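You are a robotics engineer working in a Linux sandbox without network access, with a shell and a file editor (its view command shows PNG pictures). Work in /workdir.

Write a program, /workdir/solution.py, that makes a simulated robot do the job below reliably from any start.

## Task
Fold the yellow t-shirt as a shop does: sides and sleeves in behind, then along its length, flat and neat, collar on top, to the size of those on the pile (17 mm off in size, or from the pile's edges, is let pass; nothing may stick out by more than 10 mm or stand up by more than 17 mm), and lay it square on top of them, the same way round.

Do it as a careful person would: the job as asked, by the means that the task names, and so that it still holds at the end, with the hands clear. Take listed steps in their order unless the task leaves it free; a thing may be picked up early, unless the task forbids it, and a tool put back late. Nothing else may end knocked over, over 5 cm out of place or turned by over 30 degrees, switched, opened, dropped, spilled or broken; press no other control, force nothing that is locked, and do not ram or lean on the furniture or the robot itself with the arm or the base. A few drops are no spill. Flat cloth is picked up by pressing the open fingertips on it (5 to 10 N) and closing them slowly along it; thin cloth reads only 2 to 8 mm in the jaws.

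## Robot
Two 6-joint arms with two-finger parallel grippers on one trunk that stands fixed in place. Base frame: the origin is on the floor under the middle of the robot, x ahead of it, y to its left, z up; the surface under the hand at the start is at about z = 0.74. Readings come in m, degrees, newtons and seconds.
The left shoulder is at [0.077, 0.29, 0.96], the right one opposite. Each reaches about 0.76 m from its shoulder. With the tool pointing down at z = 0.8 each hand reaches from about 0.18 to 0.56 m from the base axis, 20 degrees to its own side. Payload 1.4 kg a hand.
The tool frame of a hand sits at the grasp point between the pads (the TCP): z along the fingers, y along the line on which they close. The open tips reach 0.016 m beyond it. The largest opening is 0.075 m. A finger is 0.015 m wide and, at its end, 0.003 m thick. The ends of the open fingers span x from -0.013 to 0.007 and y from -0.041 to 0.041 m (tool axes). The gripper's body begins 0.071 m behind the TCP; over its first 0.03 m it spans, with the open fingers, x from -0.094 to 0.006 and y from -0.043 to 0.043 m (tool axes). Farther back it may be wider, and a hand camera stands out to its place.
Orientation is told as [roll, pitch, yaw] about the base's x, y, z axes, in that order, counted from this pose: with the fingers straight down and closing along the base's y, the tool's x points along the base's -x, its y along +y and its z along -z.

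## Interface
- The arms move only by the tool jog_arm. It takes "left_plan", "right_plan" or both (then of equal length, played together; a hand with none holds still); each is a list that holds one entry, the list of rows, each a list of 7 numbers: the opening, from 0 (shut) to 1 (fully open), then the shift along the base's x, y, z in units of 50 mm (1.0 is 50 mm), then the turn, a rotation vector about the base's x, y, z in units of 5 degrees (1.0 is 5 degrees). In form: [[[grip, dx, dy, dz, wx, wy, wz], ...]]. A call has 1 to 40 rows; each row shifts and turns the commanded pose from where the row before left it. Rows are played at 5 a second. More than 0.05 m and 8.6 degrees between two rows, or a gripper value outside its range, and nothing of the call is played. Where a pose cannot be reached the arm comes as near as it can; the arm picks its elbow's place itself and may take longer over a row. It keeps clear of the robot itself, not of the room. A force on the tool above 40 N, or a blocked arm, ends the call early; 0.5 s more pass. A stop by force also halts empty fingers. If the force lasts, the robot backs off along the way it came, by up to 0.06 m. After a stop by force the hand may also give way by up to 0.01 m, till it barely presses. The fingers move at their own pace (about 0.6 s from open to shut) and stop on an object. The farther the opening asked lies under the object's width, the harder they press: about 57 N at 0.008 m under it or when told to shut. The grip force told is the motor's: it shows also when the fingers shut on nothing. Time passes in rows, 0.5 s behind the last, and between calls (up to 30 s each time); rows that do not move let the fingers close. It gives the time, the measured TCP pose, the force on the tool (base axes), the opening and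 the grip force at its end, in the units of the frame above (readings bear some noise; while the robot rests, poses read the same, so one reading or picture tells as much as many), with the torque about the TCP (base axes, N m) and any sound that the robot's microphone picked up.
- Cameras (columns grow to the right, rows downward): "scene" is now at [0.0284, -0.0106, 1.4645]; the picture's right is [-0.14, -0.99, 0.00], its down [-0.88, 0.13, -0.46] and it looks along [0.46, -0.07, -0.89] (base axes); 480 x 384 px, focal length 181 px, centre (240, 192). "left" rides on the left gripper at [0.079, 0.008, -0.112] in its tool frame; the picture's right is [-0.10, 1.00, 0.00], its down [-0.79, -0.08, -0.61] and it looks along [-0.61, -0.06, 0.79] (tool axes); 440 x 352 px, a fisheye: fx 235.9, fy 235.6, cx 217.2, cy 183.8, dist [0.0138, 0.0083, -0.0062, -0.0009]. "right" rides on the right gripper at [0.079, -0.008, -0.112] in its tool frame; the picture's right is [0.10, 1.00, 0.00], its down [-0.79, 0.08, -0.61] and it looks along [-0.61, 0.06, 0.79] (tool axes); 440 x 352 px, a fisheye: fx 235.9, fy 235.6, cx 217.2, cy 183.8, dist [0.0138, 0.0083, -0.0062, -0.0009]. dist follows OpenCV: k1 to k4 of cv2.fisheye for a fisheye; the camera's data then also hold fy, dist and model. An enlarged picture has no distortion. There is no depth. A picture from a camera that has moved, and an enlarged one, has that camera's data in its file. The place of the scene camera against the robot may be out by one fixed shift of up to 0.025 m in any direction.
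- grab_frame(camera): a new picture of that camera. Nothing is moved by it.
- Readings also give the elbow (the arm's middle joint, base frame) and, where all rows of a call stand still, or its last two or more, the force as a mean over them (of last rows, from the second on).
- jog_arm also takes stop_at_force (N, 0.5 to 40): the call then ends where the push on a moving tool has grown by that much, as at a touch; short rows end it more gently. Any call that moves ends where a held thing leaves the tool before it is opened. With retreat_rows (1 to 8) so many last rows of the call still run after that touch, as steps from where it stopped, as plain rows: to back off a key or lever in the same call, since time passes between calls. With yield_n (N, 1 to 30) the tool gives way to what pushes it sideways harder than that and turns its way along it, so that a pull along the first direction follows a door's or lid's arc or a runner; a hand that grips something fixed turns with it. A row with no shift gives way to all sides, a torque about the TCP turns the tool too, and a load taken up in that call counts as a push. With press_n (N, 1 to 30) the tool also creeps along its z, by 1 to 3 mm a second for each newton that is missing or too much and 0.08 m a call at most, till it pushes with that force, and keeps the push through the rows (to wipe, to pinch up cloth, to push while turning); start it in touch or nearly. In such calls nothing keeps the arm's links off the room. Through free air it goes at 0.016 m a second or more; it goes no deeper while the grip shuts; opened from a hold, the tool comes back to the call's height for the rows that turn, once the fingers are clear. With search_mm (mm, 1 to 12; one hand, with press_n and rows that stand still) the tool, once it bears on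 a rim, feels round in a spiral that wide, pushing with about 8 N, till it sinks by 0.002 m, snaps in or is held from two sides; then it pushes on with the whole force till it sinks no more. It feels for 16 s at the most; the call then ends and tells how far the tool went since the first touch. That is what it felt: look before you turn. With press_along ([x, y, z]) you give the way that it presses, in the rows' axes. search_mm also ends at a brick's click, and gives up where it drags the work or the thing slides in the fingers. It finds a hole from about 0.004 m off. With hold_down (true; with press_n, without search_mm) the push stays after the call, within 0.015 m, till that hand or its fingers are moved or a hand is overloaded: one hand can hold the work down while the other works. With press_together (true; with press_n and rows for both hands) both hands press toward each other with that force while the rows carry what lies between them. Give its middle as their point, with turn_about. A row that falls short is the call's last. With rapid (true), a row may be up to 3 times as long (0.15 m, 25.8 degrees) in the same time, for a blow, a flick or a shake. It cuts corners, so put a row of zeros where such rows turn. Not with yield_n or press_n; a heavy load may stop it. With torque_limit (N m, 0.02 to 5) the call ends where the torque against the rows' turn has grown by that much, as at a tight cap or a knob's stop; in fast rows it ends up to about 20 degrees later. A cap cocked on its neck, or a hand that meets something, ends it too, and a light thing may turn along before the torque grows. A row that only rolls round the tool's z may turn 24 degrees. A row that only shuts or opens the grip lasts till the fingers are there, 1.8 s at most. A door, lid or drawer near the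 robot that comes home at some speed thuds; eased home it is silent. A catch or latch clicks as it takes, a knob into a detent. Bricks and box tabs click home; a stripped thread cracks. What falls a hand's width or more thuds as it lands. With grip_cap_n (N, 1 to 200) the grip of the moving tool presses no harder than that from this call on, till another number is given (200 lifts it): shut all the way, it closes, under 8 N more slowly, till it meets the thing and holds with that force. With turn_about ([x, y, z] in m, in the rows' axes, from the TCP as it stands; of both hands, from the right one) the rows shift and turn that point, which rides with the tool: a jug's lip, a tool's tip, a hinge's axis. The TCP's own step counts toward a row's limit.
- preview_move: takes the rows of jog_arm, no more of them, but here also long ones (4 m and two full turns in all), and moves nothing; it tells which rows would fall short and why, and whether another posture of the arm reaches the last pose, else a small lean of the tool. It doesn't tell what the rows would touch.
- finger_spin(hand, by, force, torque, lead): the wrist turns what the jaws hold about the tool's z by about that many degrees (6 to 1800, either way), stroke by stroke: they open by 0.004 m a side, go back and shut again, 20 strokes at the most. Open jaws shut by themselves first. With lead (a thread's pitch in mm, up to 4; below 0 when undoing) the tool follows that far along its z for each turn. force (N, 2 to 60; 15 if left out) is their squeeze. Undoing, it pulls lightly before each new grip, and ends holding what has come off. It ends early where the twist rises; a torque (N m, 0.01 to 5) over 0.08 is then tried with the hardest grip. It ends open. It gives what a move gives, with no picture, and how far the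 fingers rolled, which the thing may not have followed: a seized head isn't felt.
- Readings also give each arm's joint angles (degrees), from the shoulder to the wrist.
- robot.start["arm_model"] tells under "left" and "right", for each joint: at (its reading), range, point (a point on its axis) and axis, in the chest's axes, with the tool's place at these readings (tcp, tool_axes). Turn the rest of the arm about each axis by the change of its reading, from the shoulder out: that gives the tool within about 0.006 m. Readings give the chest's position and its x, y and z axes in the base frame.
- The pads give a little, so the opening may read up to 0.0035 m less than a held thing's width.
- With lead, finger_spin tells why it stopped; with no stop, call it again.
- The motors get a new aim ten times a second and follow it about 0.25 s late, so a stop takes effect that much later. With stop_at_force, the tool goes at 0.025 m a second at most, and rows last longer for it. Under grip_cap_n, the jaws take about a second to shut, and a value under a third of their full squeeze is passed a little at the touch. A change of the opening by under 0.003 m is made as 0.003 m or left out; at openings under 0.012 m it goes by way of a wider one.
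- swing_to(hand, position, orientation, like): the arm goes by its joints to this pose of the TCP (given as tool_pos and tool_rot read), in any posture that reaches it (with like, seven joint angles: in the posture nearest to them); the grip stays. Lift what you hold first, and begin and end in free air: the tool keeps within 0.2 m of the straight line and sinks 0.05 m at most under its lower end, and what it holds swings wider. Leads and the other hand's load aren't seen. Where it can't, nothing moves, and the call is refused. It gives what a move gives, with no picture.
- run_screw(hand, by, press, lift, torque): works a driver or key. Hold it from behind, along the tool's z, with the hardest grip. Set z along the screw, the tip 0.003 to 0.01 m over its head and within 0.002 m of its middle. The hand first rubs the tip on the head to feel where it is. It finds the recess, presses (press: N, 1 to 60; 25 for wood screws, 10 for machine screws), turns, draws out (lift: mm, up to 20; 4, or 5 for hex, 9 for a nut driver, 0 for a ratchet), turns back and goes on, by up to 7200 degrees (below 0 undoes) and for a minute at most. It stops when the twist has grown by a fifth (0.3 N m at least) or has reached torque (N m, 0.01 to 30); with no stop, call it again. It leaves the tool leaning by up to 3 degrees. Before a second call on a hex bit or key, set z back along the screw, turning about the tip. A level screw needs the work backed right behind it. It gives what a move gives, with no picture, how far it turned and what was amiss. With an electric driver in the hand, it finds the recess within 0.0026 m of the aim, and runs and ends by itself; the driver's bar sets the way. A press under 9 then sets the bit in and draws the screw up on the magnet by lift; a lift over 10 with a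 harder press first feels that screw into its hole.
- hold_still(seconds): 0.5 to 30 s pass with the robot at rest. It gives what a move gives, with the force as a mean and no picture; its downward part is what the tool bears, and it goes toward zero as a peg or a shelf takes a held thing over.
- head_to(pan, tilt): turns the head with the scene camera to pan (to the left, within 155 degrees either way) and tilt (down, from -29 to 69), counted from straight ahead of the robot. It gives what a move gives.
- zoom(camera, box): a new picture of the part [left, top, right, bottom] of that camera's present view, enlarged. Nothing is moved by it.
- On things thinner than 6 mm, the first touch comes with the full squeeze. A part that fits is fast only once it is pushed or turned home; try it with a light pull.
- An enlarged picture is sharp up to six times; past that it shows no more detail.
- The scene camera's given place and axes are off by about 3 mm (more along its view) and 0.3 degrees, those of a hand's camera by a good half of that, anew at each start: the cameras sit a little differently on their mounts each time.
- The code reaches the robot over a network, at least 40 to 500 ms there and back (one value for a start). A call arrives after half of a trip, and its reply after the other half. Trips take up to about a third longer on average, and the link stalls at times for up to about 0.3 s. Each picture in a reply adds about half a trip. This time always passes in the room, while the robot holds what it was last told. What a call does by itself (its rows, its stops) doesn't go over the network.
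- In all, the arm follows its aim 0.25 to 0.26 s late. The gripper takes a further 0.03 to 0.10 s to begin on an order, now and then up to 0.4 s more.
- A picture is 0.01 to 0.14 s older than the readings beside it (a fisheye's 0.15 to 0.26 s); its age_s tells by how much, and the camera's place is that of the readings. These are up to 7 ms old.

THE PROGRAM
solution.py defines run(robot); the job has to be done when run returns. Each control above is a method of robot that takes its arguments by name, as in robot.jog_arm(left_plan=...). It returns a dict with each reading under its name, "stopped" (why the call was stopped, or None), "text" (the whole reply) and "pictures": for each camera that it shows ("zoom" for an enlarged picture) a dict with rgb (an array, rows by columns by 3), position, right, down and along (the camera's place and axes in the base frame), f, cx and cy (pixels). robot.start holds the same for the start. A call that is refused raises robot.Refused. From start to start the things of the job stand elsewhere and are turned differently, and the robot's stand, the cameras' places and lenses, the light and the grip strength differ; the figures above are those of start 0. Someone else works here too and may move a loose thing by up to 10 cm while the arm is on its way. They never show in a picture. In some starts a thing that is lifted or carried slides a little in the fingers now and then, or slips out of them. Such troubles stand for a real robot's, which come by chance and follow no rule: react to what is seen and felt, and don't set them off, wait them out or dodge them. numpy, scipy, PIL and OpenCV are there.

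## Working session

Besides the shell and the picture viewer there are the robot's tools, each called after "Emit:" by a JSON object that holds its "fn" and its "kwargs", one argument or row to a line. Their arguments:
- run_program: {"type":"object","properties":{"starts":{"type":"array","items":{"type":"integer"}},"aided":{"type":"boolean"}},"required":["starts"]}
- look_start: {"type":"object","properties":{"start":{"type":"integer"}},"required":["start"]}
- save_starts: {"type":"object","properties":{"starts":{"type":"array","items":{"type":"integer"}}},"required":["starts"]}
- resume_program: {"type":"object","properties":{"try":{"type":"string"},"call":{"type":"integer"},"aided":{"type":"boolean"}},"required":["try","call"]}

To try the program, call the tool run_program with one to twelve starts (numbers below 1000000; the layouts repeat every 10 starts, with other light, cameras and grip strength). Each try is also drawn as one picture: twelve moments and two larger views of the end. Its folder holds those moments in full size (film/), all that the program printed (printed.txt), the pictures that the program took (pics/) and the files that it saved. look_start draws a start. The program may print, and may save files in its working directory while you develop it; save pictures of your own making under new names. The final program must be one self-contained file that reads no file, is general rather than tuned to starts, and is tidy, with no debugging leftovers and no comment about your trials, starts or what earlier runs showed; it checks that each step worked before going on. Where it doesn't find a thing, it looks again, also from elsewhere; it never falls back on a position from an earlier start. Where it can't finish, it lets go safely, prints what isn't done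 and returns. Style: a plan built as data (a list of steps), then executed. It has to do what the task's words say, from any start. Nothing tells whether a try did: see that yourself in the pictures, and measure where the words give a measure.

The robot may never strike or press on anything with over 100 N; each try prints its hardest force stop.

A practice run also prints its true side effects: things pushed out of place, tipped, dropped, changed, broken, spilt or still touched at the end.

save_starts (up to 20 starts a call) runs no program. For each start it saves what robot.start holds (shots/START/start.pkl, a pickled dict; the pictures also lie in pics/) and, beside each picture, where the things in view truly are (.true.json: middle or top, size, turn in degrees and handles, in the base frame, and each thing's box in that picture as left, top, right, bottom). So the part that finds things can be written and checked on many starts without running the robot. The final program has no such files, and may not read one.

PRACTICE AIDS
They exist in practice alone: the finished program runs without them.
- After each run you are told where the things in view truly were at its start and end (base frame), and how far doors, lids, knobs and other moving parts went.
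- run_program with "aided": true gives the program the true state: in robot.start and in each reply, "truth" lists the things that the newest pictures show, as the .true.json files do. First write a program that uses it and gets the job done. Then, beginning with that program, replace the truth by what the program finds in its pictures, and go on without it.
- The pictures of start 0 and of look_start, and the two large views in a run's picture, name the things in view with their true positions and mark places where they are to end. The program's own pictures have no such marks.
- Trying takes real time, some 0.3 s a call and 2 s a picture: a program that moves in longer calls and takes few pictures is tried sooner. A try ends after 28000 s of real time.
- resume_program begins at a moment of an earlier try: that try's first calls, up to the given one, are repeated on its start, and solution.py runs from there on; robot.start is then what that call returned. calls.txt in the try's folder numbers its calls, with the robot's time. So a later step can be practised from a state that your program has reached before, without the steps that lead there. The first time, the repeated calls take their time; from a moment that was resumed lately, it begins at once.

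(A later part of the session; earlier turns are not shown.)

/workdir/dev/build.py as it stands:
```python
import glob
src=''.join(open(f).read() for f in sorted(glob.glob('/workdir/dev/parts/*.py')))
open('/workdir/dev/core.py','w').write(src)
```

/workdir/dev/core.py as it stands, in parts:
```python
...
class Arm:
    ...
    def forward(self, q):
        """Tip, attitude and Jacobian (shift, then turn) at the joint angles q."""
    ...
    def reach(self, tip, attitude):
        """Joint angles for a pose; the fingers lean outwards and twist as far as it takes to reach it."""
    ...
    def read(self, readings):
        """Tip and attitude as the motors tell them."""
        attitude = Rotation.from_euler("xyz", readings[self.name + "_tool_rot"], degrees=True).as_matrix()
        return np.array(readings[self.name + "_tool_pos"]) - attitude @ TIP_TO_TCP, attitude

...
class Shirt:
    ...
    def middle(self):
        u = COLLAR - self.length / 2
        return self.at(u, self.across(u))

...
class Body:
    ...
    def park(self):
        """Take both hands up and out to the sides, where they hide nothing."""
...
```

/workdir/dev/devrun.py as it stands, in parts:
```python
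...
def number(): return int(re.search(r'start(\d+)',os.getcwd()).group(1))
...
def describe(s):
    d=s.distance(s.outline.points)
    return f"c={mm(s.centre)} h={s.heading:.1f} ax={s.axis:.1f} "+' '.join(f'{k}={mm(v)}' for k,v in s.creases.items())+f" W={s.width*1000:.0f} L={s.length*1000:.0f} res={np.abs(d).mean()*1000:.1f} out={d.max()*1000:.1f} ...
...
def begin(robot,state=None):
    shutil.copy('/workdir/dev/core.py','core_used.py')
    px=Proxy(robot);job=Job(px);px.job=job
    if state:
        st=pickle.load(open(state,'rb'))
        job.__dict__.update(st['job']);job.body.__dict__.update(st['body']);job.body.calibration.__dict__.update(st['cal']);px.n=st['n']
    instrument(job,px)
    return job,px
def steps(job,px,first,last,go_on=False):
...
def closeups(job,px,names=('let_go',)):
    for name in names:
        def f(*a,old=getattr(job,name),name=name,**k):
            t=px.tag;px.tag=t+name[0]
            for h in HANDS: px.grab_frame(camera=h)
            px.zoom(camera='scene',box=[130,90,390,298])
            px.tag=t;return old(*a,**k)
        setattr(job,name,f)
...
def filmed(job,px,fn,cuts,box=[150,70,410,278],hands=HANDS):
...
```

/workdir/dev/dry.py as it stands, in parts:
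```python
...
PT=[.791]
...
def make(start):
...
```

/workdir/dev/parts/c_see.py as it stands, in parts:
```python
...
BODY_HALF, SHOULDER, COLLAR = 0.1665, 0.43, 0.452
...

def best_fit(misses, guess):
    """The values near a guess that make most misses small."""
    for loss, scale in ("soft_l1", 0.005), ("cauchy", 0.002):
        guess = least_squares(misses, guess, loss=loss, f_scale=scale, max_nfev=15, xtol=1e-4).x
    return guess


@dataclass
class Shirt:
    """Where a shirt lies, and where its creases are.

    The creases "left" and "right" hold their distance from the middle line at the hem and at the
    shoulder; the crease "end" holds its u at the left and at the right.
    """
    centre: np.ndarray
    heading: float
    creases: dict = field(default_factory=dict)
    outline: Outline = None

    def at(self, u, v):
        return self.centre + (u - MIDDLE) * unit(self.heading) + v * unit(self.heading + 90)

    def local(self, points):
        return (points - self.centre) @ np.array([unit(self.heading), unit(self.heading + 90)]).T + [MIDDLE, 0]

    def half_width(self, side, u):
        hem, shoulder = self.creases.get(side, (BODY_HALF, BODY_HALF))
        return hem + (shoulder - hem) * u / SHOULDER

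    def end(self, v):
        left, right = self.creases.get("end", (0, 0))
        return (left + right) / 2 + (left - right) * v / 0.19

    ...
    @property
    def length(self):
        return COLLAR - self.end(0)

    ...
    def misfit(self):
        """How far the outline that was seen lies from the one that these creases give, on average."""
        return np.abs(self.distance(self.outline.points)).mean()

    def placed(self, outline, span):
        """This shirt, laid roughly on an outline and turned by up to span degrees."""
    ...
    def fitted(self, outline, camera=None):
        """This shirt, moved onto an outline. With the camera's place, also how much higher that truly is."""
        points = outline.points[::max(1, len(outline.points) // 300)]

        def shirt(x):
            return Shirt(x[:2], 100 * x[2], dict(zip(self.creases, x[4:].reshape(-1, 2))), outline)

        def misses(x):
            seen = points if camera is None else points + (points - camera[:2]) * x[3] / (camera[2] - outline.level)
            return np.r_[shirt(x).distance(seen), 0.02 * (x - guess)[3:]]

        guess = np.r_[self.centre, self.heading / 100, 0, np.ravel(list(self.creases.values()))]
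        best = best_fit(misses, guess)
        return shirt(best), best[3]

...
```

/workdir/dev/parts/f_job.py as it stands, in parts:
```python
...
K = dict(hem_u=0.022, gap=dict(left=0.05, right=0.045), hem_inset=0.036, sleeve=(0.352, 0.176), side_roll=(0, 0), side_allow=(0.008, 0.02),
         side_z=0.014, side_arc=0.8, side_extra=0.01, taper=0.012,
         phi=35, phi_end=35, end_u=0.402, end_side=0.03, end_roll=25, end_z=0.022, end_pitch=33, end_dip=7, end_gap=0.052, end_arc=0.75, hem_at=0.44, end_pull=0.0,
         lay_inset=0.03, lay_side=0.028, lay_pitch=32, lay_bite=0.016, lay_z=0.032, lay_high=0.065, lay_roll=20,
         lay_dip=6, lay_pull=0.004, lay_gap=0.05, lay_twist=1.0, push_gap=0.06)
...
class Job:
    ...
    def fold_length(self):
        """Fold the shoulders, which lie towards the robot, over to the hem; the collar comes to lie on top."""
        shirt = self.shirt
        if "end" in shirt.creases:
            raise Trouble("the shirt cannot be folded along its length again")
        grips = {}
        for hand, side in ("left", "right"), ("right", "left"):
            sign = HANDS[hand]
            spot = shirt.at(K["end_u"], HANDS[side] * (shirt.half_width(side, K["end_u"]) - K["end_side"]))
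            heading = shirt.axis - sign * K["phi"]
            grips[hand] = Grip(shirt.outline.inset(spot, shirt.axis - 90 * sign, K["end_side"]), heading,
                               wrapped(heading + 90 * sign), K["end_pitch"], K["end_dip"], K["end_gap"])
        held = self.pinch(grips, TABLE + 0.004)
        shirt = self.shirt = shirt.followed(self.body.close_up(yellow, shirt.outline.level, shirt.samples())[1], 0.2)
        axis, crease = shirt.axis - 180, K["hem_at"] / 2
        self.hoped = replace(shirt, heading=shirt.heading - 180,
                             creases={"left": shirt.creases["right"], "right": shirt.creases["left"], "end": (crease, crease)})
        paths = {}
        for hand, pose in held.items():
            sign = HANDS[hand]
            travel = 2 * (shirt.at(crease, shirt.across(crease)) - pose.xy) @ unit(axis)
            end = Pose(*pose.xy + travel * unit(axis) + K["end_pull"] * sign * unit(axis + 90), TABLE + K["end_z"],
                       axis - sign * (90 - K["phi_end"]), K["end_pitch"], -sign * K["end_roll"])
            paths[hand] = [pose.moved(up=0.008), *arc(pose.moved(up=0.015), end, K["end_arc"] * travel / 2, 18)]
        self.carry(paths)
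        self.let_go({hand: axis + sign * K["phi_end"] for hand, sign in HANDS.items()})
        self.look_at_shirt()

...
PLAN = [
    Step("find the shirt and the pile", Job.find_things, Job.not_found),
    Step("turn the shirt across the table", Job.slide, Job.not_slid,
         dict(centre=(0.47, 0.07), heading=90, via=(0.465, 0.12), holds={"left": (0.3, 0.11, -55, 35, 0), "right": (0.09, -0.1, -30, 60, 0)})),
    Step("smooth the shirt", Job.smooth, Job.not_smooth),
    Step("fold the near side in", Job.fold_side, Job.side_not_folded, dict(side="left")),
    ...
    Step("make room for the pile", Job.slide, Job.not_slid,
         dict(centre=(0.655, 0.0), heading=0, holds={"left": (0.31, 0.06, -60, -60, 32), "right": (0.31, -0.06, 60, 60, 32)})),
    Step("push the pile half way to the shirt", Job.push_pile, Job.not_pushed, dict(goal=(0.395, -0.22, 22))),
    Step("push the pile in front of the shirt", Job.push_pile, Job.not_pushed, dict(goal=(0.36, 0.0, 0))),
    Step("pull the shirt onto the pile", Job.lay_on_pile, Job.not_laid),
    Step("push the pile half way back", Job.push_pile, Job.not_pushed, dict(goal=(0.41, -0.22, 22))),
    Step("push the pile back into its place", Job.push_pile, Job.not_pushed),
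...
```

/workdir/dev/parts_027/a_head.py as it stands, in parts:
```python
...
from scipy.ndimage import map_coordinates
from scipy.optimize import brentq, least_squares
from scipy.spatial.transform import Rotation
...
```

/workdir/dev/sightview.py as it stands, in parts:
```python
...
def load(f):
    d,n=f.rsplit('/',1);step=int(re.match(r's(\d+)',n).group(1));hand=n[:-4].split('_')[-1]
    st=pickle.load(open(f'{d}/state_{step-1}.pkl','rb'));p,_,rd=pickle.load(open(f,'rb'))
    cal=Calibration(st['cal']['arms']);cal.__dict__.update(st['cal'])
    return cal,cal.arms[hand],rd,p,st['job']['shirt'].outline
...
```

View /workdir/dev/m.png

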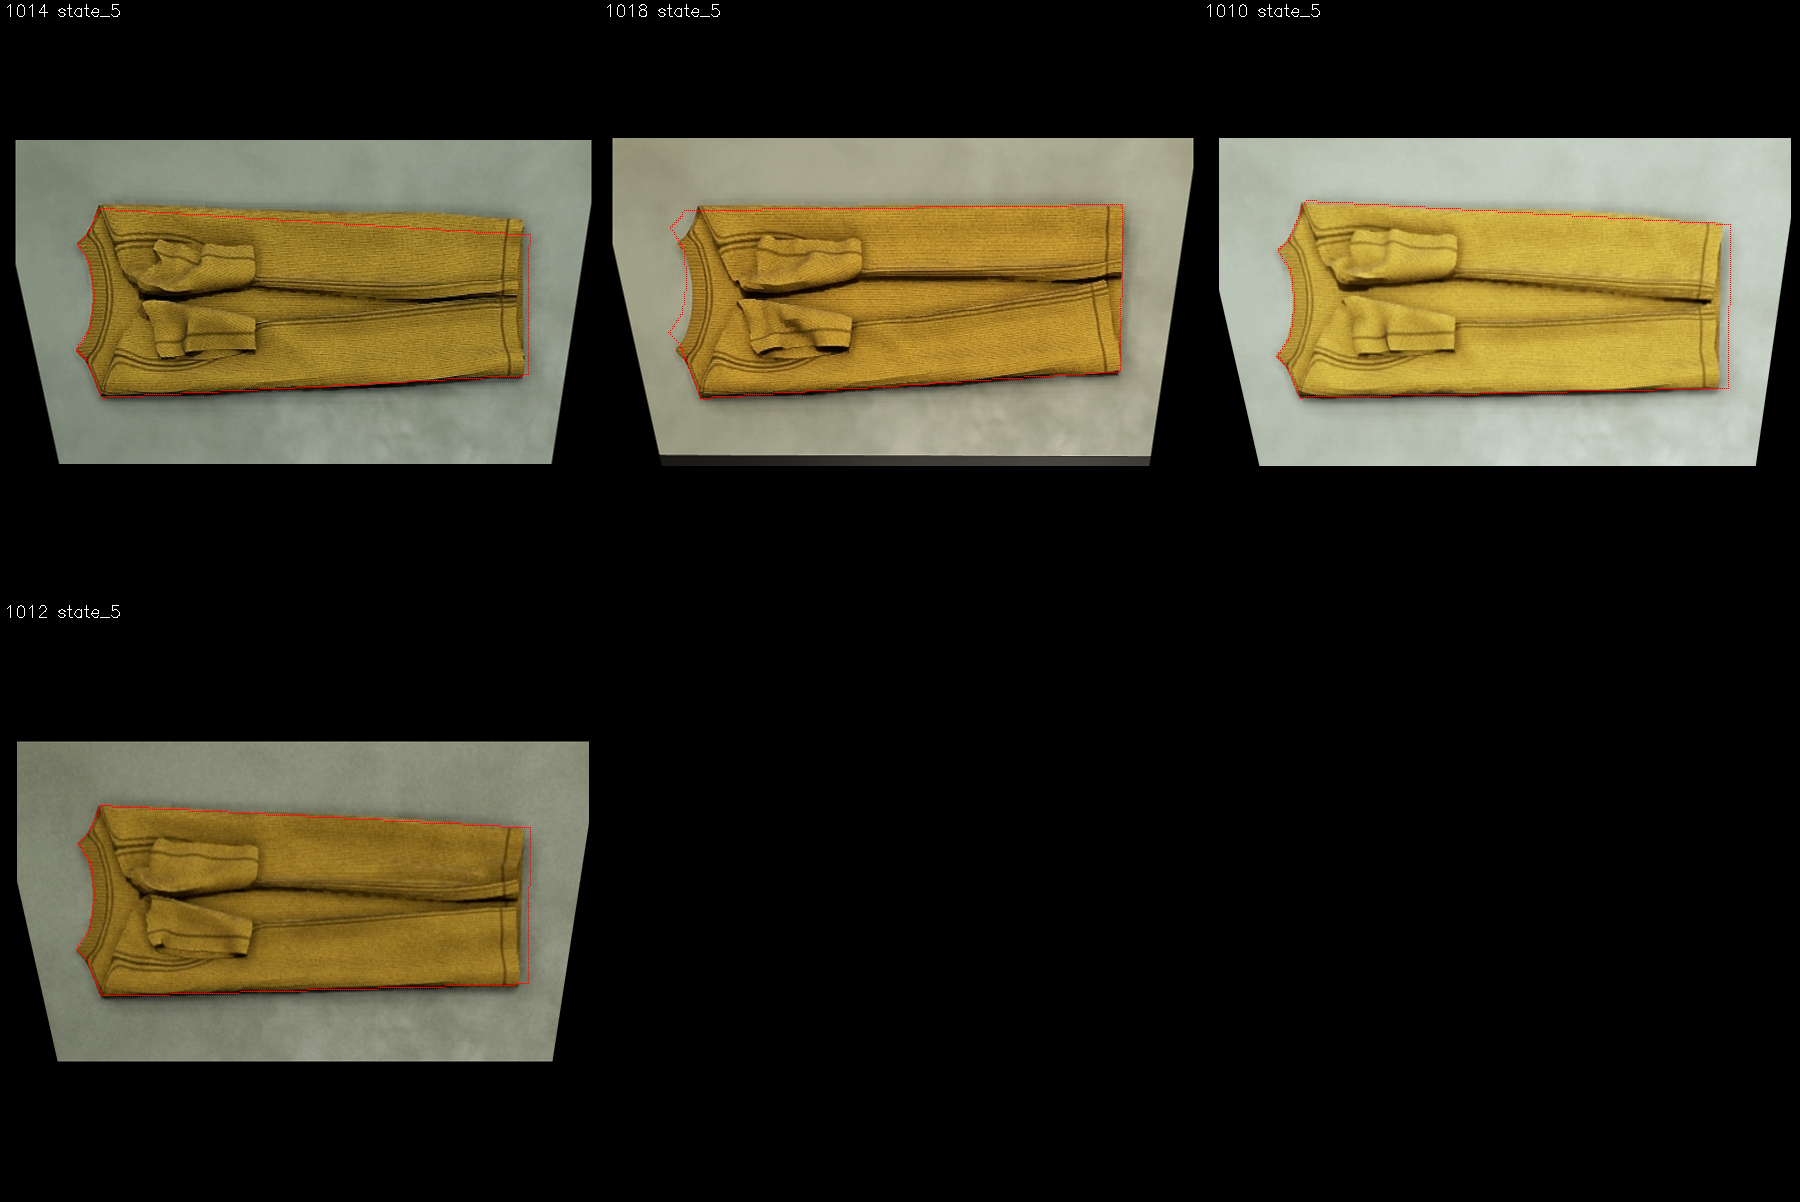

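```bash
cd /workdir; python - <<'E'
import re
p='dev/parts/c_see.py';s=open(p).read()
old=s[s.index('def best_fit'):s.index('@dataclass')]
new='''def best_fit(misses, guess):
    """The values near a guess that make most misses small; large misses count less and less."""
    for scale in np.geomspace(0.02, 0.002, 12):
        miss = misses(guess)
        slope = np.array([misses(guess + step) - miss for step in 1e-4 * np.eye(len(guess))]) / 1e-4
        trusted = slope / (1 + (miss / scale) ** 2)
        guess = guess - np.linalg.solve(trusted @ slope.T + 0.2 * np.eye(len(guess)), trusted @ miss)
    return guess


'''
s=s.replace(old,new)
s=s.replace('''    shoulder; the crease "end" holds its u at the left and at the right.
''','''    shoulder; the crease "end" holds its u at the left and at the right. The hem lies at the u by
    which the cloth has crept together.
''')
s=s.replace('''    outline: Outline = None

    def at''','''    outline: Outline = None
    hem: float = 0.0

    def at''')
s=s.replace('self.creases.get("end", (0, 0))','self.creases.get("end", (self.hem, self.hem))')
s=s.replace('''            return Shirt(x[:2], 100 * x[2], dict(zip(self.creases, x[4:].reshape(-1, 2))), outline)''',
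'''            return Shirt(x[:2], 100 * x[2], dict(zip(self.creases, x[5:].reshape(-1, 2))), outline, x[4] if self.creases else 0.0)''')
s=s.replace("0.02 * (x - guess)[3:]]","0.2 * (x - guess)[4:]]")
s=s.replace("self.heading / 100, 0, np.ravel","self.heading / 100, 0, self.hem, np.ravel")
s=s.replace("def length(self):\n        return COLLAR - self.end(0)","def length(self):\n        return COLLAR - self.end(0)")
open(p,'w').write(s)
p='dev/parts/a_head.py';s=open(p).read();s=s.replace('import brentq, least_squares','import brentq');open(p,'w').write(s)
E
python dev/build.py
cat > dev/refit.py <<'E'
import sys,glob,pickle,time;sys.path.insert(0,'/workdir/dev')
from devrun import *
for d in sorted(glob.glob(sys.argv[1])):
    prev=None
    for i in range(0,10):
        try: st=pickle.load(open(f'{d}/state_{i}.pkl','rb'))
        except FileNotFoundError: break
        S=st['job']['shirt'];O=S.outline
        g=S
        if prev is not None:
            cr={k:prev.creases.get(k,(.077,.096) if k!='end' else (.225,.225)) for k in S.creases}
            g=replace(S,creases=cr,heading=S.heading+7,hem=prev.hem)
        t=time.time();N,_=g.placed(O,60).fitted(O);t=time.time()-t
        if i in eval(sys.argv[2]): print(d[-4:],i,'old',f'{S.misfit()*1000:.1f}',describe(N),f'hem={N.hem*1000:.0f} t={t:.2f}')
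        prev=N
E
python dev/refit.py 'runs/029_start10*' '(0,3,5,6,7,8)' | cut -c1-200
```

```text
1010 0 old 0.8 c=[560.  -11.8] h=1.0 ax=1.0  W=333 L=452 res=0.8 out=3.7 in=-2.6 hem=0 t=0.14
1010 3 old 1.3 c=[463.5  68.6] h=93.8 ax=93.8 left=[79.3 94.7] W=254 L=448 res=0.9 out=3.3 in=-4.4 hem=4 t=0.16
1010 5 old 2.3 c=[367.2  62.6] h=89.2 ax=89.4 left=[78.4 94.2] right=[ 88.5 101.5] W=182 L=441 res=0.9 out=2.8 in=-4.2 hem=11 t=0.19
1010 6 old 1.9 c=[436.9   7.9] h=180.0 ax=181.1 left=[76.2 93. ] right=[93.4 94.5] W=179 L=446 res=1.4 out=5.9 in=-5.1 hem=6 t=0.19
1010 7 old 1.3 c=[495.7  -9.1] h=176.3 ax=178.8 left=[ 72.4 101.9] right=[100.9  91.7] end=[219.6 225.3] W=189 L=230 res=1.3 out=8.0 in=-7.5 hem=6 t=0.27
1010 8 old 1.4 c=[503.6 133.9] h=176.3 ax=180.0 left=[60.3 97.3] right=[112.   92.6] end=[220.  231.5] W=186 L=226 res=1.4 out=8.8 in=-7.6 hem=6 t=0.27
1011 0 old 0.7 c=[511.8  52.7] h=-16.5 ax=-16.5  W=333 L=452 res=0.7 out=2.8 in=-2.0 hem=0 t=0.10
1011 3 old 1.2 c=[453.4  66.1] h=91.0 ax=91.0 left=[72.1 90. ] W=248 L=449 res=0.8 out=3.3 in=-3.1 hem=3 t=0.15
1011 5 old 2.4 c=[359.8  52.3] h=84.4 ax=86.9 left=[71.6 90.5] right=[92.6 74.1] W=164 L=444 res=1.7 out=3.5 in=-37.1 hem=8 t=0.14
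1011 6 old 1.0 c=[423.3   5.9] h=178.6 ax=180.7 left=[75.3 88.9] right=[88.1 69.9] W=161 L=452 res=1.0 out=4.7 in=-6.5 hem=-0 t=0.13
1011 7 old 1.5 c=[467.5  32.9] h=189.8 ax=182.2 left=[147.4  85.3] right=[32.9 85.3] end=[228.  210.9] W=173 L=233 res=1.5 out=5.5 in=-7.8 hem=-0 t=0.18
1011 8 old 1.8 c=[480.  151.1] h=184.7 ax=177.4 left=[139.6  82.9] right=[36.4 90.7] end=[228.1 214.3] W=174 L=231 res=1.8 out=5.6 in=-7.8 hem=-0 t=0.17
1012 0 old 0.7 c=[513.9  56.8] h=-20.8 ax=-20.8  W=333 L=452 res=0.7 out=2.8 in=-2.8 hem=0 t=0.10
1012 3 old 1.1 c=[458.2  67.5] h=92.6 ax=92.6 left=[77.9 98.5] W=255 L=449 res=0.9 out=3.8 in=-3.6 hem=3 t=0.10
1012 5 old 1.7 c=[343.5  48.7] h=88.8 ax=89.2 left=[77.9 99.3] right=[78.1 92.8] W=175 L=443 res=0.7 out=2.2 in=-2.2 hem=9 t=0.15
1012 6 old 1.6 c=[412.5   1.6] h=181.4 ax=182.9 left=[71.8 98.6] right=[83.8 87.5] W=172 L=447 res=1.1 out=4.5 in=-5.2 hem=5 t=0.13
1012 7 old 2.1 c=[456.1  12.2] h=187.6 ax=186.3 left=[97.5 90.3] right=[79.5 92.4] end=[222.8 220. ] W=181 L=231 res=2.0 out=5.0 in=-13.5 hem=5 t=0.11
1012 8 old 1.9 c=[469.2 114.1] h=176.3 ax=175.2 left=[95.6 86.7] right=[89.7 97.1] end=[224.3 218.7] W=184 L=231 res=1.9 out=6.1 in=-11.6 hem=5 t=0.11
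1013 0 old 0.8 c=[477.6 122.3] h=2.9 ax=2.9  W=333 L=452 res=0.8 out=2.3 in=-2.8 hem=0 t=0.07
1013 3 old 1.0 c=[451.7  66.6] h=93.8 ax=93.8 left=[70.5 85.8] W=245 L=450 res=0.8 out=3.5 in=-2.9 hem=2 t=0.16
1013 5 old 1.7 c=[352.1  51.8] h=87.9 ax=88.3 left=[72.2 85.9] right=[84.  91.7] W=168 L=443 res=0.4 out=1.8 in=-1.9 hem=9 t=0.14
1013 6 old 1.6 c=[419.6  -1.8] h=180.2 ax=181.5 left=[67.2 83.9] right=[89.6 87.4] W=164 L=447 res=1.1 out=7.5 in=-4.8 hem=5 t=0.11
1013 7 old 1.9 c=[471.1  11.8] h=180.0 ax=183.9 left=[55.6 93. ] right=[108.4  87.6] end=[217.1 233.9] W=177 L=227 res=1.8 out=5.6 in=-8.4 hem=5 t=0.18
1013 8 old 4.1 c=[479.5 118.6] h=177.7 ax=181.3 left=[56.1 96.7] right=[104.3  91.1] end=[209.7 236.9] W=182 L=229 res=2.2 out=4.6 in=-9.2 hem=5 t=0.21
1014 0 old 0.7 c=[494.1   1.2] h=7.6 ax=7.6  W=333 L=452 res=0.7 out=3.1 in=-2.2 hem=0 t=0.10
1014 3 old 1.0 c=[456.8  65.8] h=91.3 ax=91.3 left=[ 79.4 100.1] W=257 L=450 res=0.9 out=3.4 in=-3.9 hem=2 t=0.13
1014 5 old 4.4 c=[362.1  47.5] h=90.0 ax=90.7 left=[ 77.9 100.2] right=[77.  89.2] W=173 L=445 res=1.3 out=4.4 in=-3.4 hem=7 t=0.10
1014 6 old 1.8 c=[431.8  -2.6] h=181.0 ax=182.1 left=[76.  98.4] right=[82.5 88.4] W=174 L=447 res=1.4 out=7.9 in=-15.5 hem=5 t=0.12
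1014 7 old 1.8 c=[488.1  24.9] h=185.1 ax=179.2 left=[141.3  95.8] right=[44.  86.8] end=[231.  209.9] W=183 L=232 res=1.7 out=6.0 in=-9.4 hem=5 t=0.15
1014 8 old 1.5 c=[493.5 143.1] h=183.7 ax=179.3 left=[130.1  98.3] right=[52.6 86.6] end=[229.5 208.9] W=184 L=233 res=1.3 out=6.3 in=-8.4 hem=5 t=0.23
1015 0 old 0.8 c=[466.7  72.7] h=-23.7 ax=-23.7  W=333 L=452 res=0.8 out=2.5 in=-3.1 hem=0 t=0.14
1015 3 old 1.5 c=[463.2  53.7] h=88.3 ax=88.3 left=[67.1 96.2] W=249 L=447 res=1.0 out=2.7 in=-4.8 hem=5 t=0.18
1015 5 old 2.8 c=[365.9  70.3] h=91.3 ax=92.6 left=[72.5 97.8] right=[87.4 93.3] W=177 L=444 res=1.3 out=5.4 in=-3.4 hem=8 t=0.20
1015 6 old 1.5 c=[436.4  23.9] h=181.0 ax=182.8 left=[73.5 94.7] right=[92.9 86.2] W=174 L=450 res=1.3 out=3.7 in=-7.8 hem=2 t=0.21
1015 7 old 1.9 c=[487.6  52.2] h=196.0 ax=188.1 left=[141.8  81.7] right=[40. 99.] end=[236.7 213.5] W=181 L=227 res=1.8 out=10.8 in=-10.5 hem=2 t=0.24
1015 8 old 1.9 c=[488.7 179.4] h=191.7 ax=183.1 left=[151.2  82.6] right=[ 39.1 100. ] end=[239.1 210. ] W=184 L=227 res=1.9 out=11.0 in=-10.8 hem=2 t=0.24
1016 0 old 0.6 c=[467.8  32. ] h=8.0 ax=8.0  W=333 L=452 res=0.6 out=2.7 in=-1.9 hem=0 t=0.19
1017 0 old 0.7 c=[485.9  48.9] h=-4.1 ax=-4.1  W=333 L=452 res=0.7 out=3.2 in=-2.1 hem=0 t=0.14
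1017 3 old 1.1 c=[457.1  66.9] h=92.9 ax=92.9 left=[76.2 94.4] W=252 L=450 res=0.9 out=3.5 in=-5.4 hem=2 t=0.17
1017 5 old 1.6 c=[359.6  50.2] h=90.9 ax=91.0 left=[77.2 94.1] right=[79.3 93.7] W=173 L=445 res=0.9 out=2.6 in=-4.8 hem=7 t=0.18
1017 6 old 1.5 c=[430.4   2.4] h=181.1 ax=181.8 left=[73.5 93.5] right=[81.  89.6] W=170 L=449 res=1.3 out=5.9 in=-6.1 hem=3 t=0.21
1017 7 old 1.9 c=[477.5  13.4] h=183.4 ax=183.4 left=[99.7 96.4] right=[85.9 82.9] end=[224.  221.7] W=181 L=229 res=2.0 out=4.8 in=-9.0 hem=3 t=0.28
1017 8 old 2.0 c=[485.6 129.4] h=175.1 ax=173.7 left=[107.5  99.2] right=[74.4 87.7] end=[225.9 219.9] W=186 L=229 res=2.0 out=5.7 in=-10.5 hem=3 t=0.29
1018 0 old 0.6 c=[522.2  43.1] h=-19.6 ax=-19.6  W=333 L=452 res=0.6 out=2.7 in=-2.2 hem=0 t=0.13
1018 3 old 1.7 c=[457.2  70.3] h=90.5 ax=90.5 left=[ 70.9 100.1] W=253 L=445 res=0.9 out=3.9 in=-3.6 hem=7 t=0.17
1018 5 old 2.0 c=[357.1  50.2] h=89.1 ax=91.9 left=[ 67. 101.] right=[97.8 90.7] W=179 L=444 res=0.6 out=2.2 in=-3.2 hem=8 t=0.19
1018 6 old 3.4 c=[440.4   9.6] h=180.4 ax=181.3 left=[ 85.6 102.4] right=[80.1 83.1] W=176 L=447 res=3.0 out=10.3 in=-34.8 hem=5 t=0.20
1018 7 old 1.6 c=[487.5  27.2] h=188.6 ax=185.7 left=[113.1  97.1] right=[60.1 87.9] end=[228.  220.9] W=182 L=228 res=1.6 out=5.1 in=-10.7 hem=5 t=0.22
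1018 8 old 2.1 c=[500.7 120.7] h=174.5 ax=174.7 left=[89.1 96.8] right=[88.3 92.7] end=[226.1 227.6] W=187 L=225 res=2.1 out=9.1 in=-13.8 hem=5 t=0.23
1019 0 old 0.6 c=[559.   42.6] h=22.9 ax=22.9  W=333 L=452 res=0.6 out=3.3 in=-2.3 hem=0 t=0.14
1020 0 old 0.7 c=[560.2 -28.8] h=0.6 ax=0.6  W=333 L=452 res=0.7 out=3.2 in=-2.0 hem=0 t=0.15
1020 3 old 1.1 c=[463.   61.5] h=92.5 ax=92.5 left=[77.  91.8] W=251 L=450 res=0.9 out=3.6 in=-3.7 hem=2 t=0.17
1020 5 old 2.1 c=[364.1  48.4] h=91.2 ax=90.7 left=[78.1 91.1] right=[75.9 96.7] W=172 L=444 res=0.8 out=2.1 in=-2.8 hem=8 t=0.18
1020 6 old 2.8 c=[438.   1.] h=181.1 ax=180.5 left=[78.4 88. ] right=[76.1 94.8] W=170 L=446 res=2.2 out=5.9 in=-29.9 hem=6 t=0.19
1020 7 old 2.7 c=[509.5   9.9] h=181.9 ax=180.3 left=[88.  89.3] right=[72.7 96.8] end=[232.6 228.7] W=181 L=221 res=2.7 out=10.3 in=-13.8 hem=6 t=0.22
1020 8 old 2.6 c=[502.8 135.2] h=181.4 ax=182.0 left=[77.2 96.4] right=[83.7 93.6] end=[229.  231.2] W=184 L=222 res=2.6 out=8.4 in=-12.8 hem=6 t=0.22
1021 0 old 0.7 c=[520.2  27.2] h=-16.6 ax=-16.6  W=333 L=452 res=0.7 out=3.1 in=-2.1 hem=0 t=0.13
1021 3 old 2.0 c=[449.2  57.7] h=91.7 ax=91.7 left=[77.1 80.4] W=245 L=445 res=1.2 out=3.4 in=-4.0 hem=7 t=0.16
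1021 5 old 3.5 c=[373.9  35.4] h=87.2 ax=88.6 left=[76.5 82.1] right=[87.1 72. ] W=158 L=440 res=1.9 out=4.8 in=-28.2 hem=12 t=0.19
1021 6 old 1.9 c=[434.   -7.9] h=181.1 ax=182.0 left=[84.4 82.2] right=[79.7 64.1] W=155 L=446 res=1.2 out=5.0 in=-6.5 hem=6 t=0.19
1021 7 old 1.5 c=[486.4  -2.5] h=188.7 ax=185.3 left=[93.9 74.3] right=[66.  97.3] end=[225.1 222.1] W=169 L=228 res=1.9 out=5.9 in=-7.5 hem=6 t=0.26
1021 8 old 1.4 c=[490.4 109.2] h=180.3 ax=176.7 left=[90.1 73.3] right=[ 62.7 100.9] end=[232.4 216. ] W=170 L=228 res=1.5 out=6.4 in=-8.0 hem=6 t=0.17
```

```bash
cd /workdir; python - <<'E'
p='dev/parts/f_job.py';s=open(p).read()
s=s.replace('axis - sign * (90 - K["phi_end"]), K["end_pitch"], -sign * K["end_roll"])','axis - sign * (90 - K["phi_end"]), K["end_pitch2"], -sign * K["end_roll"])')
s=s.replace('end_pull=0.0,','end_pull=0.0, end_pitch2=20,')
s=s.replace('holds={"left": (0.31, 0.06, -60, -60, 32), "right": (0.31, -0.06, 60, 60, 32)}','holds={"left": (0.31, 0.062, -80, -80, 32), "right": (0.31, -0.062, 80, 80, 32)}')
open(p,'w').write(s)
E
for k in "phi_end=35,end_pitch2=33,end_roll=25" "phi_end=35,end_pitch2=15,end_roll=35" "phi_end=20,end_pitch2=20,end_roll=35" "phi_end=20,end_pitch2=28,end_roll=35" "phi_end=10,end_pitch2=28,end_roll=35" "phi_end=20,end_pitch2=15,end_roll=45" ; do echo $k; python dev/dry.py '[4]' "K.update($k)" | grep -A9 '^fold the shoulders over to the hem [0-9]' | tail -7|grep -v 'fold end'; done
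```

```text
phi_end=35,end_pitch2=33,end_roll=25
     carry        n= 19 lplate=32@0 ltable=12@18 rplate=32@0 rtable=12@18 llean=-19@18 rlean=-19@18
     let_go       n=  7 ltable=10@3 rtable=10@3 llean=-27@6 rlean=-27@6
     park         n= 20 llean=-29@0 rlean=-29@0
make room for the pile 114
     hover        n= 17 
     rub          n= 13 ltable=34@7 rtable=34@7 llean=-11@12 rlean=-11@12
phi_end=35,end_pitch2=15,end_roll=35
     carry        n= 19 lplate=32@0 ltable=13@18 lJ4=12@9 rplate=32@0 rtable=13@18 rJ4=12@9 hands=31@7 llean=-43@18 rlean=-43@18
     let_go       n=  7 ltable=13@0 rtable=13@0 llean=-50@6 rlean=-50@6
     park         n= 21 llean=-52@0 rlean=-52@0
make room for the pile 114
     hover        n= 17 
     rub          n= 13 ltable=34@7 rtable=34@7 llean=-11@12 rlean=-11@12
phi_end=20,end_pitch2=20,end_roll=35
     carry        n= 19 lplate=32@0 ltable=16@18 rplate=32@0 rtable=16@18 hands=29@8 llean=-47@18 rlean=-47@18
     let_go       n=  7 ltable=15@3 rtable=15@3 llean=-56@6 rlean=-56@6
     park         n= 21 llean=-57@0 rlean=-57@0
make room for the pile 114
     hover        n= 17 
     rub          n= 13 ltable=34@7 rtable=34@7 llean=-11@12 rlean=-11@12
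phi_end=20,end_pitch2=28,end_roll=35
     carry        n= 19 lplate=32@0 ltable=2@18 rplate=32@0 rtable=2@18 llean=-43@18 rlean=-43@18
     let_go       n=  7 ltable=0@3 rtable=0@3 llean=-52@6 rlean=-52@6
     park         n= 21 llean=-54@0 rlean=-54@0
make room for the pile 114
     hover        n= 17 
     rub          n= 13 ltable=34@7 rtable=34@7 llean=-11@12 rlean=-11@12
phi_end=10,end_pitch2=28,end_roll=35
     carry        n= 19 lplate=32@0 ltable=8@18 rplate=32@0 rtable=8@18 llean=-48@18 rlean=-48@18
     let_go       n=  7 ltable=7@3 rtable=7@3 llean=-58@6 rlean=-58@6
     park         n= 21 llean=-60@0 rlean=-60@0
make room for the pile 114
     hover        n= 17 
     rub          n= 13 ltable=34@7 rtable=34@7 llean=-11@12 rlean=-11@12
phi_end=20,end_pitch2=15,end_roll=45
     carry        n= 19 lplate=32@0 ltable=11@18 rplate=32@0 rtable=11@18 hands=19@7 llean=-60@18 rlean=-60@18
     let_go       n=  7 ltable=11@3 rtable=11@3 llean=-69@6 rlean=-69@6
     park         n= 23 llean=-71@0 rlean=-71@0
make room for the pile 115
     hover        n= 17 
     rub          n= 13 ltable=34@7 rtable=34@7 llean=-11@12 rlean=-11@12
```

```bash
cd /workdir; for k in "phi_end=35,end_pitch2=40,end_roll=0" "phi_end=45,end_pitch2=38,end_roll=0" "phi_end=45,end_pitch2=38,end_roll=10" "phi_end=55,end_pitch2=36,end_roll=10" "phi_end=45,end_pitch2=33,end_roll=0" "phi_end=35,end_pitch2=33,end_roll=0"; do echo $k; python dev/dry.py '[4]' "K.update($k)" | grep -A9 '^fold the shoulders over to the hem [0-9]' | tail -7|head -3; done
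```

```text
phi_end=35,end_pitch2=40,end_roll=0
     carry        n= 19 lplate=32@0 rplate=32@0
     let_go       n=  7 llean=-4@6 rlean=-4@6
     park         n= 17 llean=-7@1 rlean=-7@1
phi_end=45,end_pitch2=38,end_roll=0
     carry        n= 19 lplate=32@0 rplate=32@0
     let_go       n=  7 llean=-1@6 rlean=-1@6
     park         n= 16 llean=-4@1 rlean=-4@1
phi_end=45,end_pitch2=38,end_roll=10
     carry        n= 19 lplate=32@0 rplate=32@0
     let_go       n=  7 llean=-6@6 rlean=-6@6
     park         n= 17 llean=-8@0 rlean=-8@0
phi_end=55,end_pitch2=36,end_roll=10
     carry        n= 23 lplate=32@0 rplate=32@0
     let_go       n=  7 llean=-3@6 rlean=-3@6
     park         n= 17 llean=-5@0 rlean=-5@0
phi_end=45,end_pitch2=33,end_roll=0
     carry        n= 19 lplate=32@0 rplate=32@0
     let_go       n=  7 llean=-6@6 rlean=-6@6
     park         n= 16 llean=-9@1 rlean=-9@1
phi_end=35,end_pitch2=33,end_roll=0
     carry        n= 19 lplate=32@0 rplate=32@0 llean=-2@17 rlean=-2@17
     let_go       n=  7 llean=-9@6 rlean=-9@6
     park         n= 17 llean=-12@1 rlean=-12@1
```

```bash
cd /workdir; python - <<'E'
p='dev/parts/f_job.py';s=open(p).read()
s=s.replace('K["end_pitch2"]','K["end_pitch"]').replace(' end_pitch2=20,','')
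s=s.replace('phi=35, phi_end=35,','phi=40, phi_end=40,').replace('end_roll=25,','end_roll=8,').replace('end_pitch=33','end_pitch=34')
s=s.replace('dict(centre=(0.655, 0.0), heading=0, holds={"left": (0.31, 0.062, -80, -80, 32), "right": (0.31, -0.062, 80, 80, 32)})',
 'dict(centre=(0.65, 0.015), heading=14, holds={"left": (0.31, 0.062, -80, -66, 32), "right": (0.31, -0.062, 80, 94, 32)})')
s=s.replace('goal=(0.36, 0.0, 0)','goal=(0.36, -0.06, 14)').replace('goal=(0.395, -0.22, 22)','goal=(0.4, -0.24, 18)').replace('goal=(0.41, -0.22, 22)','goal=(0.41, -0.24, 18)')
open(p,'w').write(s)
E
python dev/dry.py '[4]' | tail -50; python dev/dry.py 'range(10)'
```

```text
     rub          n= 26 lplate=33@15 lJ6=9@0 rlean=-35@19
     park         n= 18 rlean=-37@2
fold the shoulders over to the hem 93
     hover        n= 21 
     pinch        n= 16 lplate=16@5 ltable=35@13 rplate=16@6 rtable=35@13
     carry        n= 19 lplate=34@0 rplate=34@0 llean=-4@17 rlean=-4@17
     let_go       n=  7 llean=-11@6 rlean=-11@6
     park         n= 17 llean=-13@0 rlean=-13@0
   fold end [0.635 0.   ]
make room for the pile 113
     hover        n= 17 rlean=-1@12
     rub          n= 13 rtable=26@7 llean=-2@12 rlean=-20@12
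     park         n= 18 llean=-6@2 rlean=-23@2
push the pile half way to the shirt 125
     hover        n= 17 rlean=-7@13
     push_pile    n= 29 rlean=-2@0
     park         n= 12 rJ4=12@1 rlean=-1@1
push the pile in front of the shirt 139
     hover        n= 13 
     push_pile    n= 30 
     park         n= 13 
pull the shirt onto the pile 152
     hover        n= 18 rlean=-4@14
     pinch        n= 16 rpile=21@8 rlean=-3@13
     carry        n= 24 rlean=-3@0
     carry        n=  6 lplate=9@5
     let_go       n=  7 lplate=-1@3 rplate=34@4
     park         n= 19 lplate=30@4
push the pile half way back 175
     hover        n= 17 rJ4=12@14 rlean=-7@13
     push_pile    n= 30 rpile=18@7 rlean=-2@0
     park         n= 17 
push the pile back into its place 190
     hover        n= 18 
     push_pile    n= 29 rpile=18@7
     park         n= 14 
turn the shirt across the table : llean=-14#4 rlean=-23#4
smooth the shirt : llean=-15#4 rlean=-24#4
fold the near side in : 
draw the shirt nearer : 
fold the far side in : llean=-2#4
turn the collar towards the robot : lplate=33#4 lJ6=9#4 rlean=-37#4
fold the shoulders over to the hem : lplate=16#4 ltable=35#4 rplate=16#4 rtable=35#4 llean=-13#4 rlean=-13#4
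make room for the pile : rtable=26#4 llean=-6#4 rlean=-23#4
push the pile half way to the shirt : rJ4=12#4 rlean=-7#4
push the pile in front of the shirt : 
pull the shirt onto the pile : lplate=-1#4 rplate=34#4 rpile=21#4 rlean=-4#4
push the pile half way back : rpile=18#4 rJ4=12#4 rlean=-7#4
push the pile back into its place : rpile=18#4
time 204.5
turn the shirt across the table : rplate=27#5 llean=-30#0 rlean=-23#0
smooth the shirt : rpile=35#1 llean=-15#4 rlean=-24#4
fold the near side in : 
draw the shirt nearer : 
fold the far side in : llean=-2#0
turn the collar towards the robot : lplate=33#0 lJ6=9#0 rlean=-37#0
fold the shoulders over to the hem : lplate=16#0 ltable=35#0 rplate=16#0 rpile=16#3 rtable=35#0 llean=-13#1 rlean=-13#1
make room for the pile : rpile=20#1 rtable=26#0 llean=-6#0 rlean=-23#0
push the pile half way to the shirt : rpile=3#9 rJ4=12#4 rlean=-13#9
push the pile in front of the shirt : 
pull the shirt onto the pile : lplate=-1#0 rplate=34#0 rpile=21#0 rlean=-4#0
push the pile half way back : rpile=18#0 rJ4=12#0 rlean=-7#0
push the pile back into its place : rpile=18#0 rJ6=6#9 rJ4=12#7 rlean=-6#7
time 206.29999999999998
```

```bash
cd /workdir; python - <<'E'
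p='dev/parts/f_job.py';s=open(p).read()
s=s.replace('dict(centre=(0.65, 0.015), heading=14, holds={"left": (0.31, 0.062, -80, -66, 32), "right": (0.31, -0.062, 80, 94, 32)})',
 'dict(centre=(0.66, -0.005), heading=10, holds={"left": (0.31, 0.062, -75, -75, 32), "right": (0.31, -0.062, 78, 78, 32)})')
s=s.replace('goal=(0.36, -0.06, 14)','goal=(0.37, -0.056, 10)').replace('lay_roll=20','lay_roll=15')
open(p,'w').write(s)
E
python dev/dry.py 'range(10)' | tail -8
cat > /tmp/pp.py <<'E'
import sys;sys.path.insert(0,'/workdir/dev')
from dry import *
for start in range(10):
    job,f=make(start);job.verbose=False;job.body.park()
    print(start,job.pile.middle.round(3),round(job.pile.axis))
    for i in(9,10,12,13):
        st=PLAN[i];job.laid=i>11;PT[0]=.826 if job.laid else .791
        seen=[]
        a=job.body.arms['right'];old=a.level
        def level(p,l):
            r=old(p,l);q=a.reach(np.array(r[:3]),r.attitude);R=a.forward(q)[1];y,ro,pi=Rotation.from_matrix(R).as_euler('ZXY',degrees=True)
            seen.append((round(r.x,2),round(r.y,2),round(y),round(-pi),round(ro)));return r
        a.level=level;job.worst={}
        st.action(job,**st.settings);job.fake_after(st);a.level=old
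        if i in(9,13): print('    ',i,seen[1],seen[-3],'pile %.0f'%job.worst['rpile'])
E
python /tmp/pp.py
```

```text
fold the shoulders over to the hem : lplate=16#0 ltable=35#0 rplate=16#0 rpile=16#3 rtable=35#0 llean=-13#1 rlean=-13#1
make room for the pile : rpile=22#1 rtable=28#0 llean=-13#0 rlean=-17#0
push the pile half way to the shirt : rpile=3#9 rJ4=12#4 rlean=-13#9
push the pile in front of the shirt : 
pull the shirt onto the pile : lplate=14#0 lpile=34#0 rpile=21#0 rlean=-2#0
push the pile half way back : rpile=18#0 rlean=-7#0
push the pile back into its place : rpile=18#0 rJ6=6#9 rJ4=12#7 rlean=-6#7
time 205.9
0 [ 0.484 -0.418] 16
     9 (np.float64(0.54), np.float64(-0.52), -74, 10, 0) (np.float64(0.54), np.float64(-0.53), -74, 12, 0) pile 26
     13 (np.float64(0.37), np.float64(-0.13), 108, -10, 0) (np.float64(0.37), np.float64(-0.12), 108, -10, 0) pile 18
1 [ 0.436 -0.368] 13
     9 (np.float64(0.47), np.float64(-0.48), -77, -10, 0) (np.float64(0.47), np.float64(-0.49), -77, -10, 0) pile 38
     13 (np.float64(0.39), np.float64(-0.13), 108, -10, 0) (np.float64(0.39), np.float64(-0.12), 108, -10, 0) pile 18
2 [ 0.503 -0.437] 20
     9 (np.float64(0.56), np.float64(-0.54), -70, 19, 0) (np.float64(0.56), np.float64(-0.55), -70, 20, 0) pile 11
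     13 (np.float64(0.37), np.float64(-0.13), 108, -10, 0) (np.float64(0.36), np.float64(-0.13), 108, -10, 0) pile 18
3 [ 0.451 -0.359] -12
     9 (np.float64(0.51), np.float64(-0.49), -102, -10, 0) (np.float64(0.5), np.float64(-0.5), -102, -10, 0) pile 38
     13 (np.float64(0.38), np.float64(-0.13), 108, -10, 0) (np.float64(0.38), np.float64(-0.12), 108, -10, 0) pile 18
4 [ 0.469 -0.4  ] -8
     9 (np.float64(0.52), np.float64(-0.52), -98, -1, 0) (np.float64(0.52), np.float64(-0.53), -98, 1, 0) pile 37
     13 (np.float64(0.37), np.float64(-0.13), 108, -10, 0) (np.float64(0.37), np.float64(-0.12), 108, -10, 0) pile 18
5 [ 0.433 -0.383] 1
     9 (np.float64(0.46), np.float64(-0.5), -89, -10, 0) (np.float64(0.46), np.float64(-0.51), -89, -10, 0) pile 38
     13 (np.float64(0.4), np.float64(-0.12), 108, -10, 0) (np.float64(0.39), np.float64(-0.12), 108, -10, 0) pile 18
6 [ 0.513 -0.392] -3
     9 (np.float64(0.57), np.float64(-0.51), -93, 21, 3) (np.float64(0.57), np.float64(-0.52), -93, 21, 4) pile 12
     13 (np.float64(0.35), np.float64(-0.14), 108, -10, 0) (np.float64(0.35), np.float64(-0.13), 108, -10, 0) pile 18
7 [ 0.473 -0.44 ] -30
     9 (np.float64(0.49), np.float64(-0.58), -120, -10, 0) (np.float64(0.48), np.float64(-0.59), -120, -8, 0) pile 38
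     13 (np.float64(0.37), np.float64(-0.13), 108, -10, 0) (np.float64(0.37), np.float64(-0.12), 108, -10, 0) pile 18
8 [ 0.412 -0.434] 1
     9 (np.float64(0.42), np.float64(-0.55), -89, -10, 0) (np.float64(0.42), np.float64(-0.56), -89, -10, 0) pile 38
     13 (np.float64(0.41), np.float64(-0.12), 108, -10, 0) (np.float64(0.4), np.float64(-0.11), 108, -10, 0) pile 18
9 [ 0.514 -0.449] 27
     9 (np.float64(0.58), np.float64(-0.55), -63, 22, 1) (np.float64(0.58), np.float64(-0.55), -63, 23, 2) pile 3
     13 (np.float64(0.37), np.float64(-0.13), 108, -10, 0) (np.float64(0.36), np.float64(-0.13), 108, -10, 0) pile 18
```

```bash
cd /workdir; python dev/build.py
cat > solution.py <<'E'
import sys; sys.path.insert(0,'/workdir/dev')
from devrun import *
def run(robot):
    job,px=begin(robot)
    if not steps(job,px,0,7,go_on=True): return
    closeups(job,px)
    if not steps(job,px,7,11,go_on=True): return
    if number()%2==0: filmed(job,px,'carry',[5,9,15],box=[140,80,380,272],hands=['left'])
    steps(job,px,11,14,go_on=True)
E
```

```text
(no output)
```

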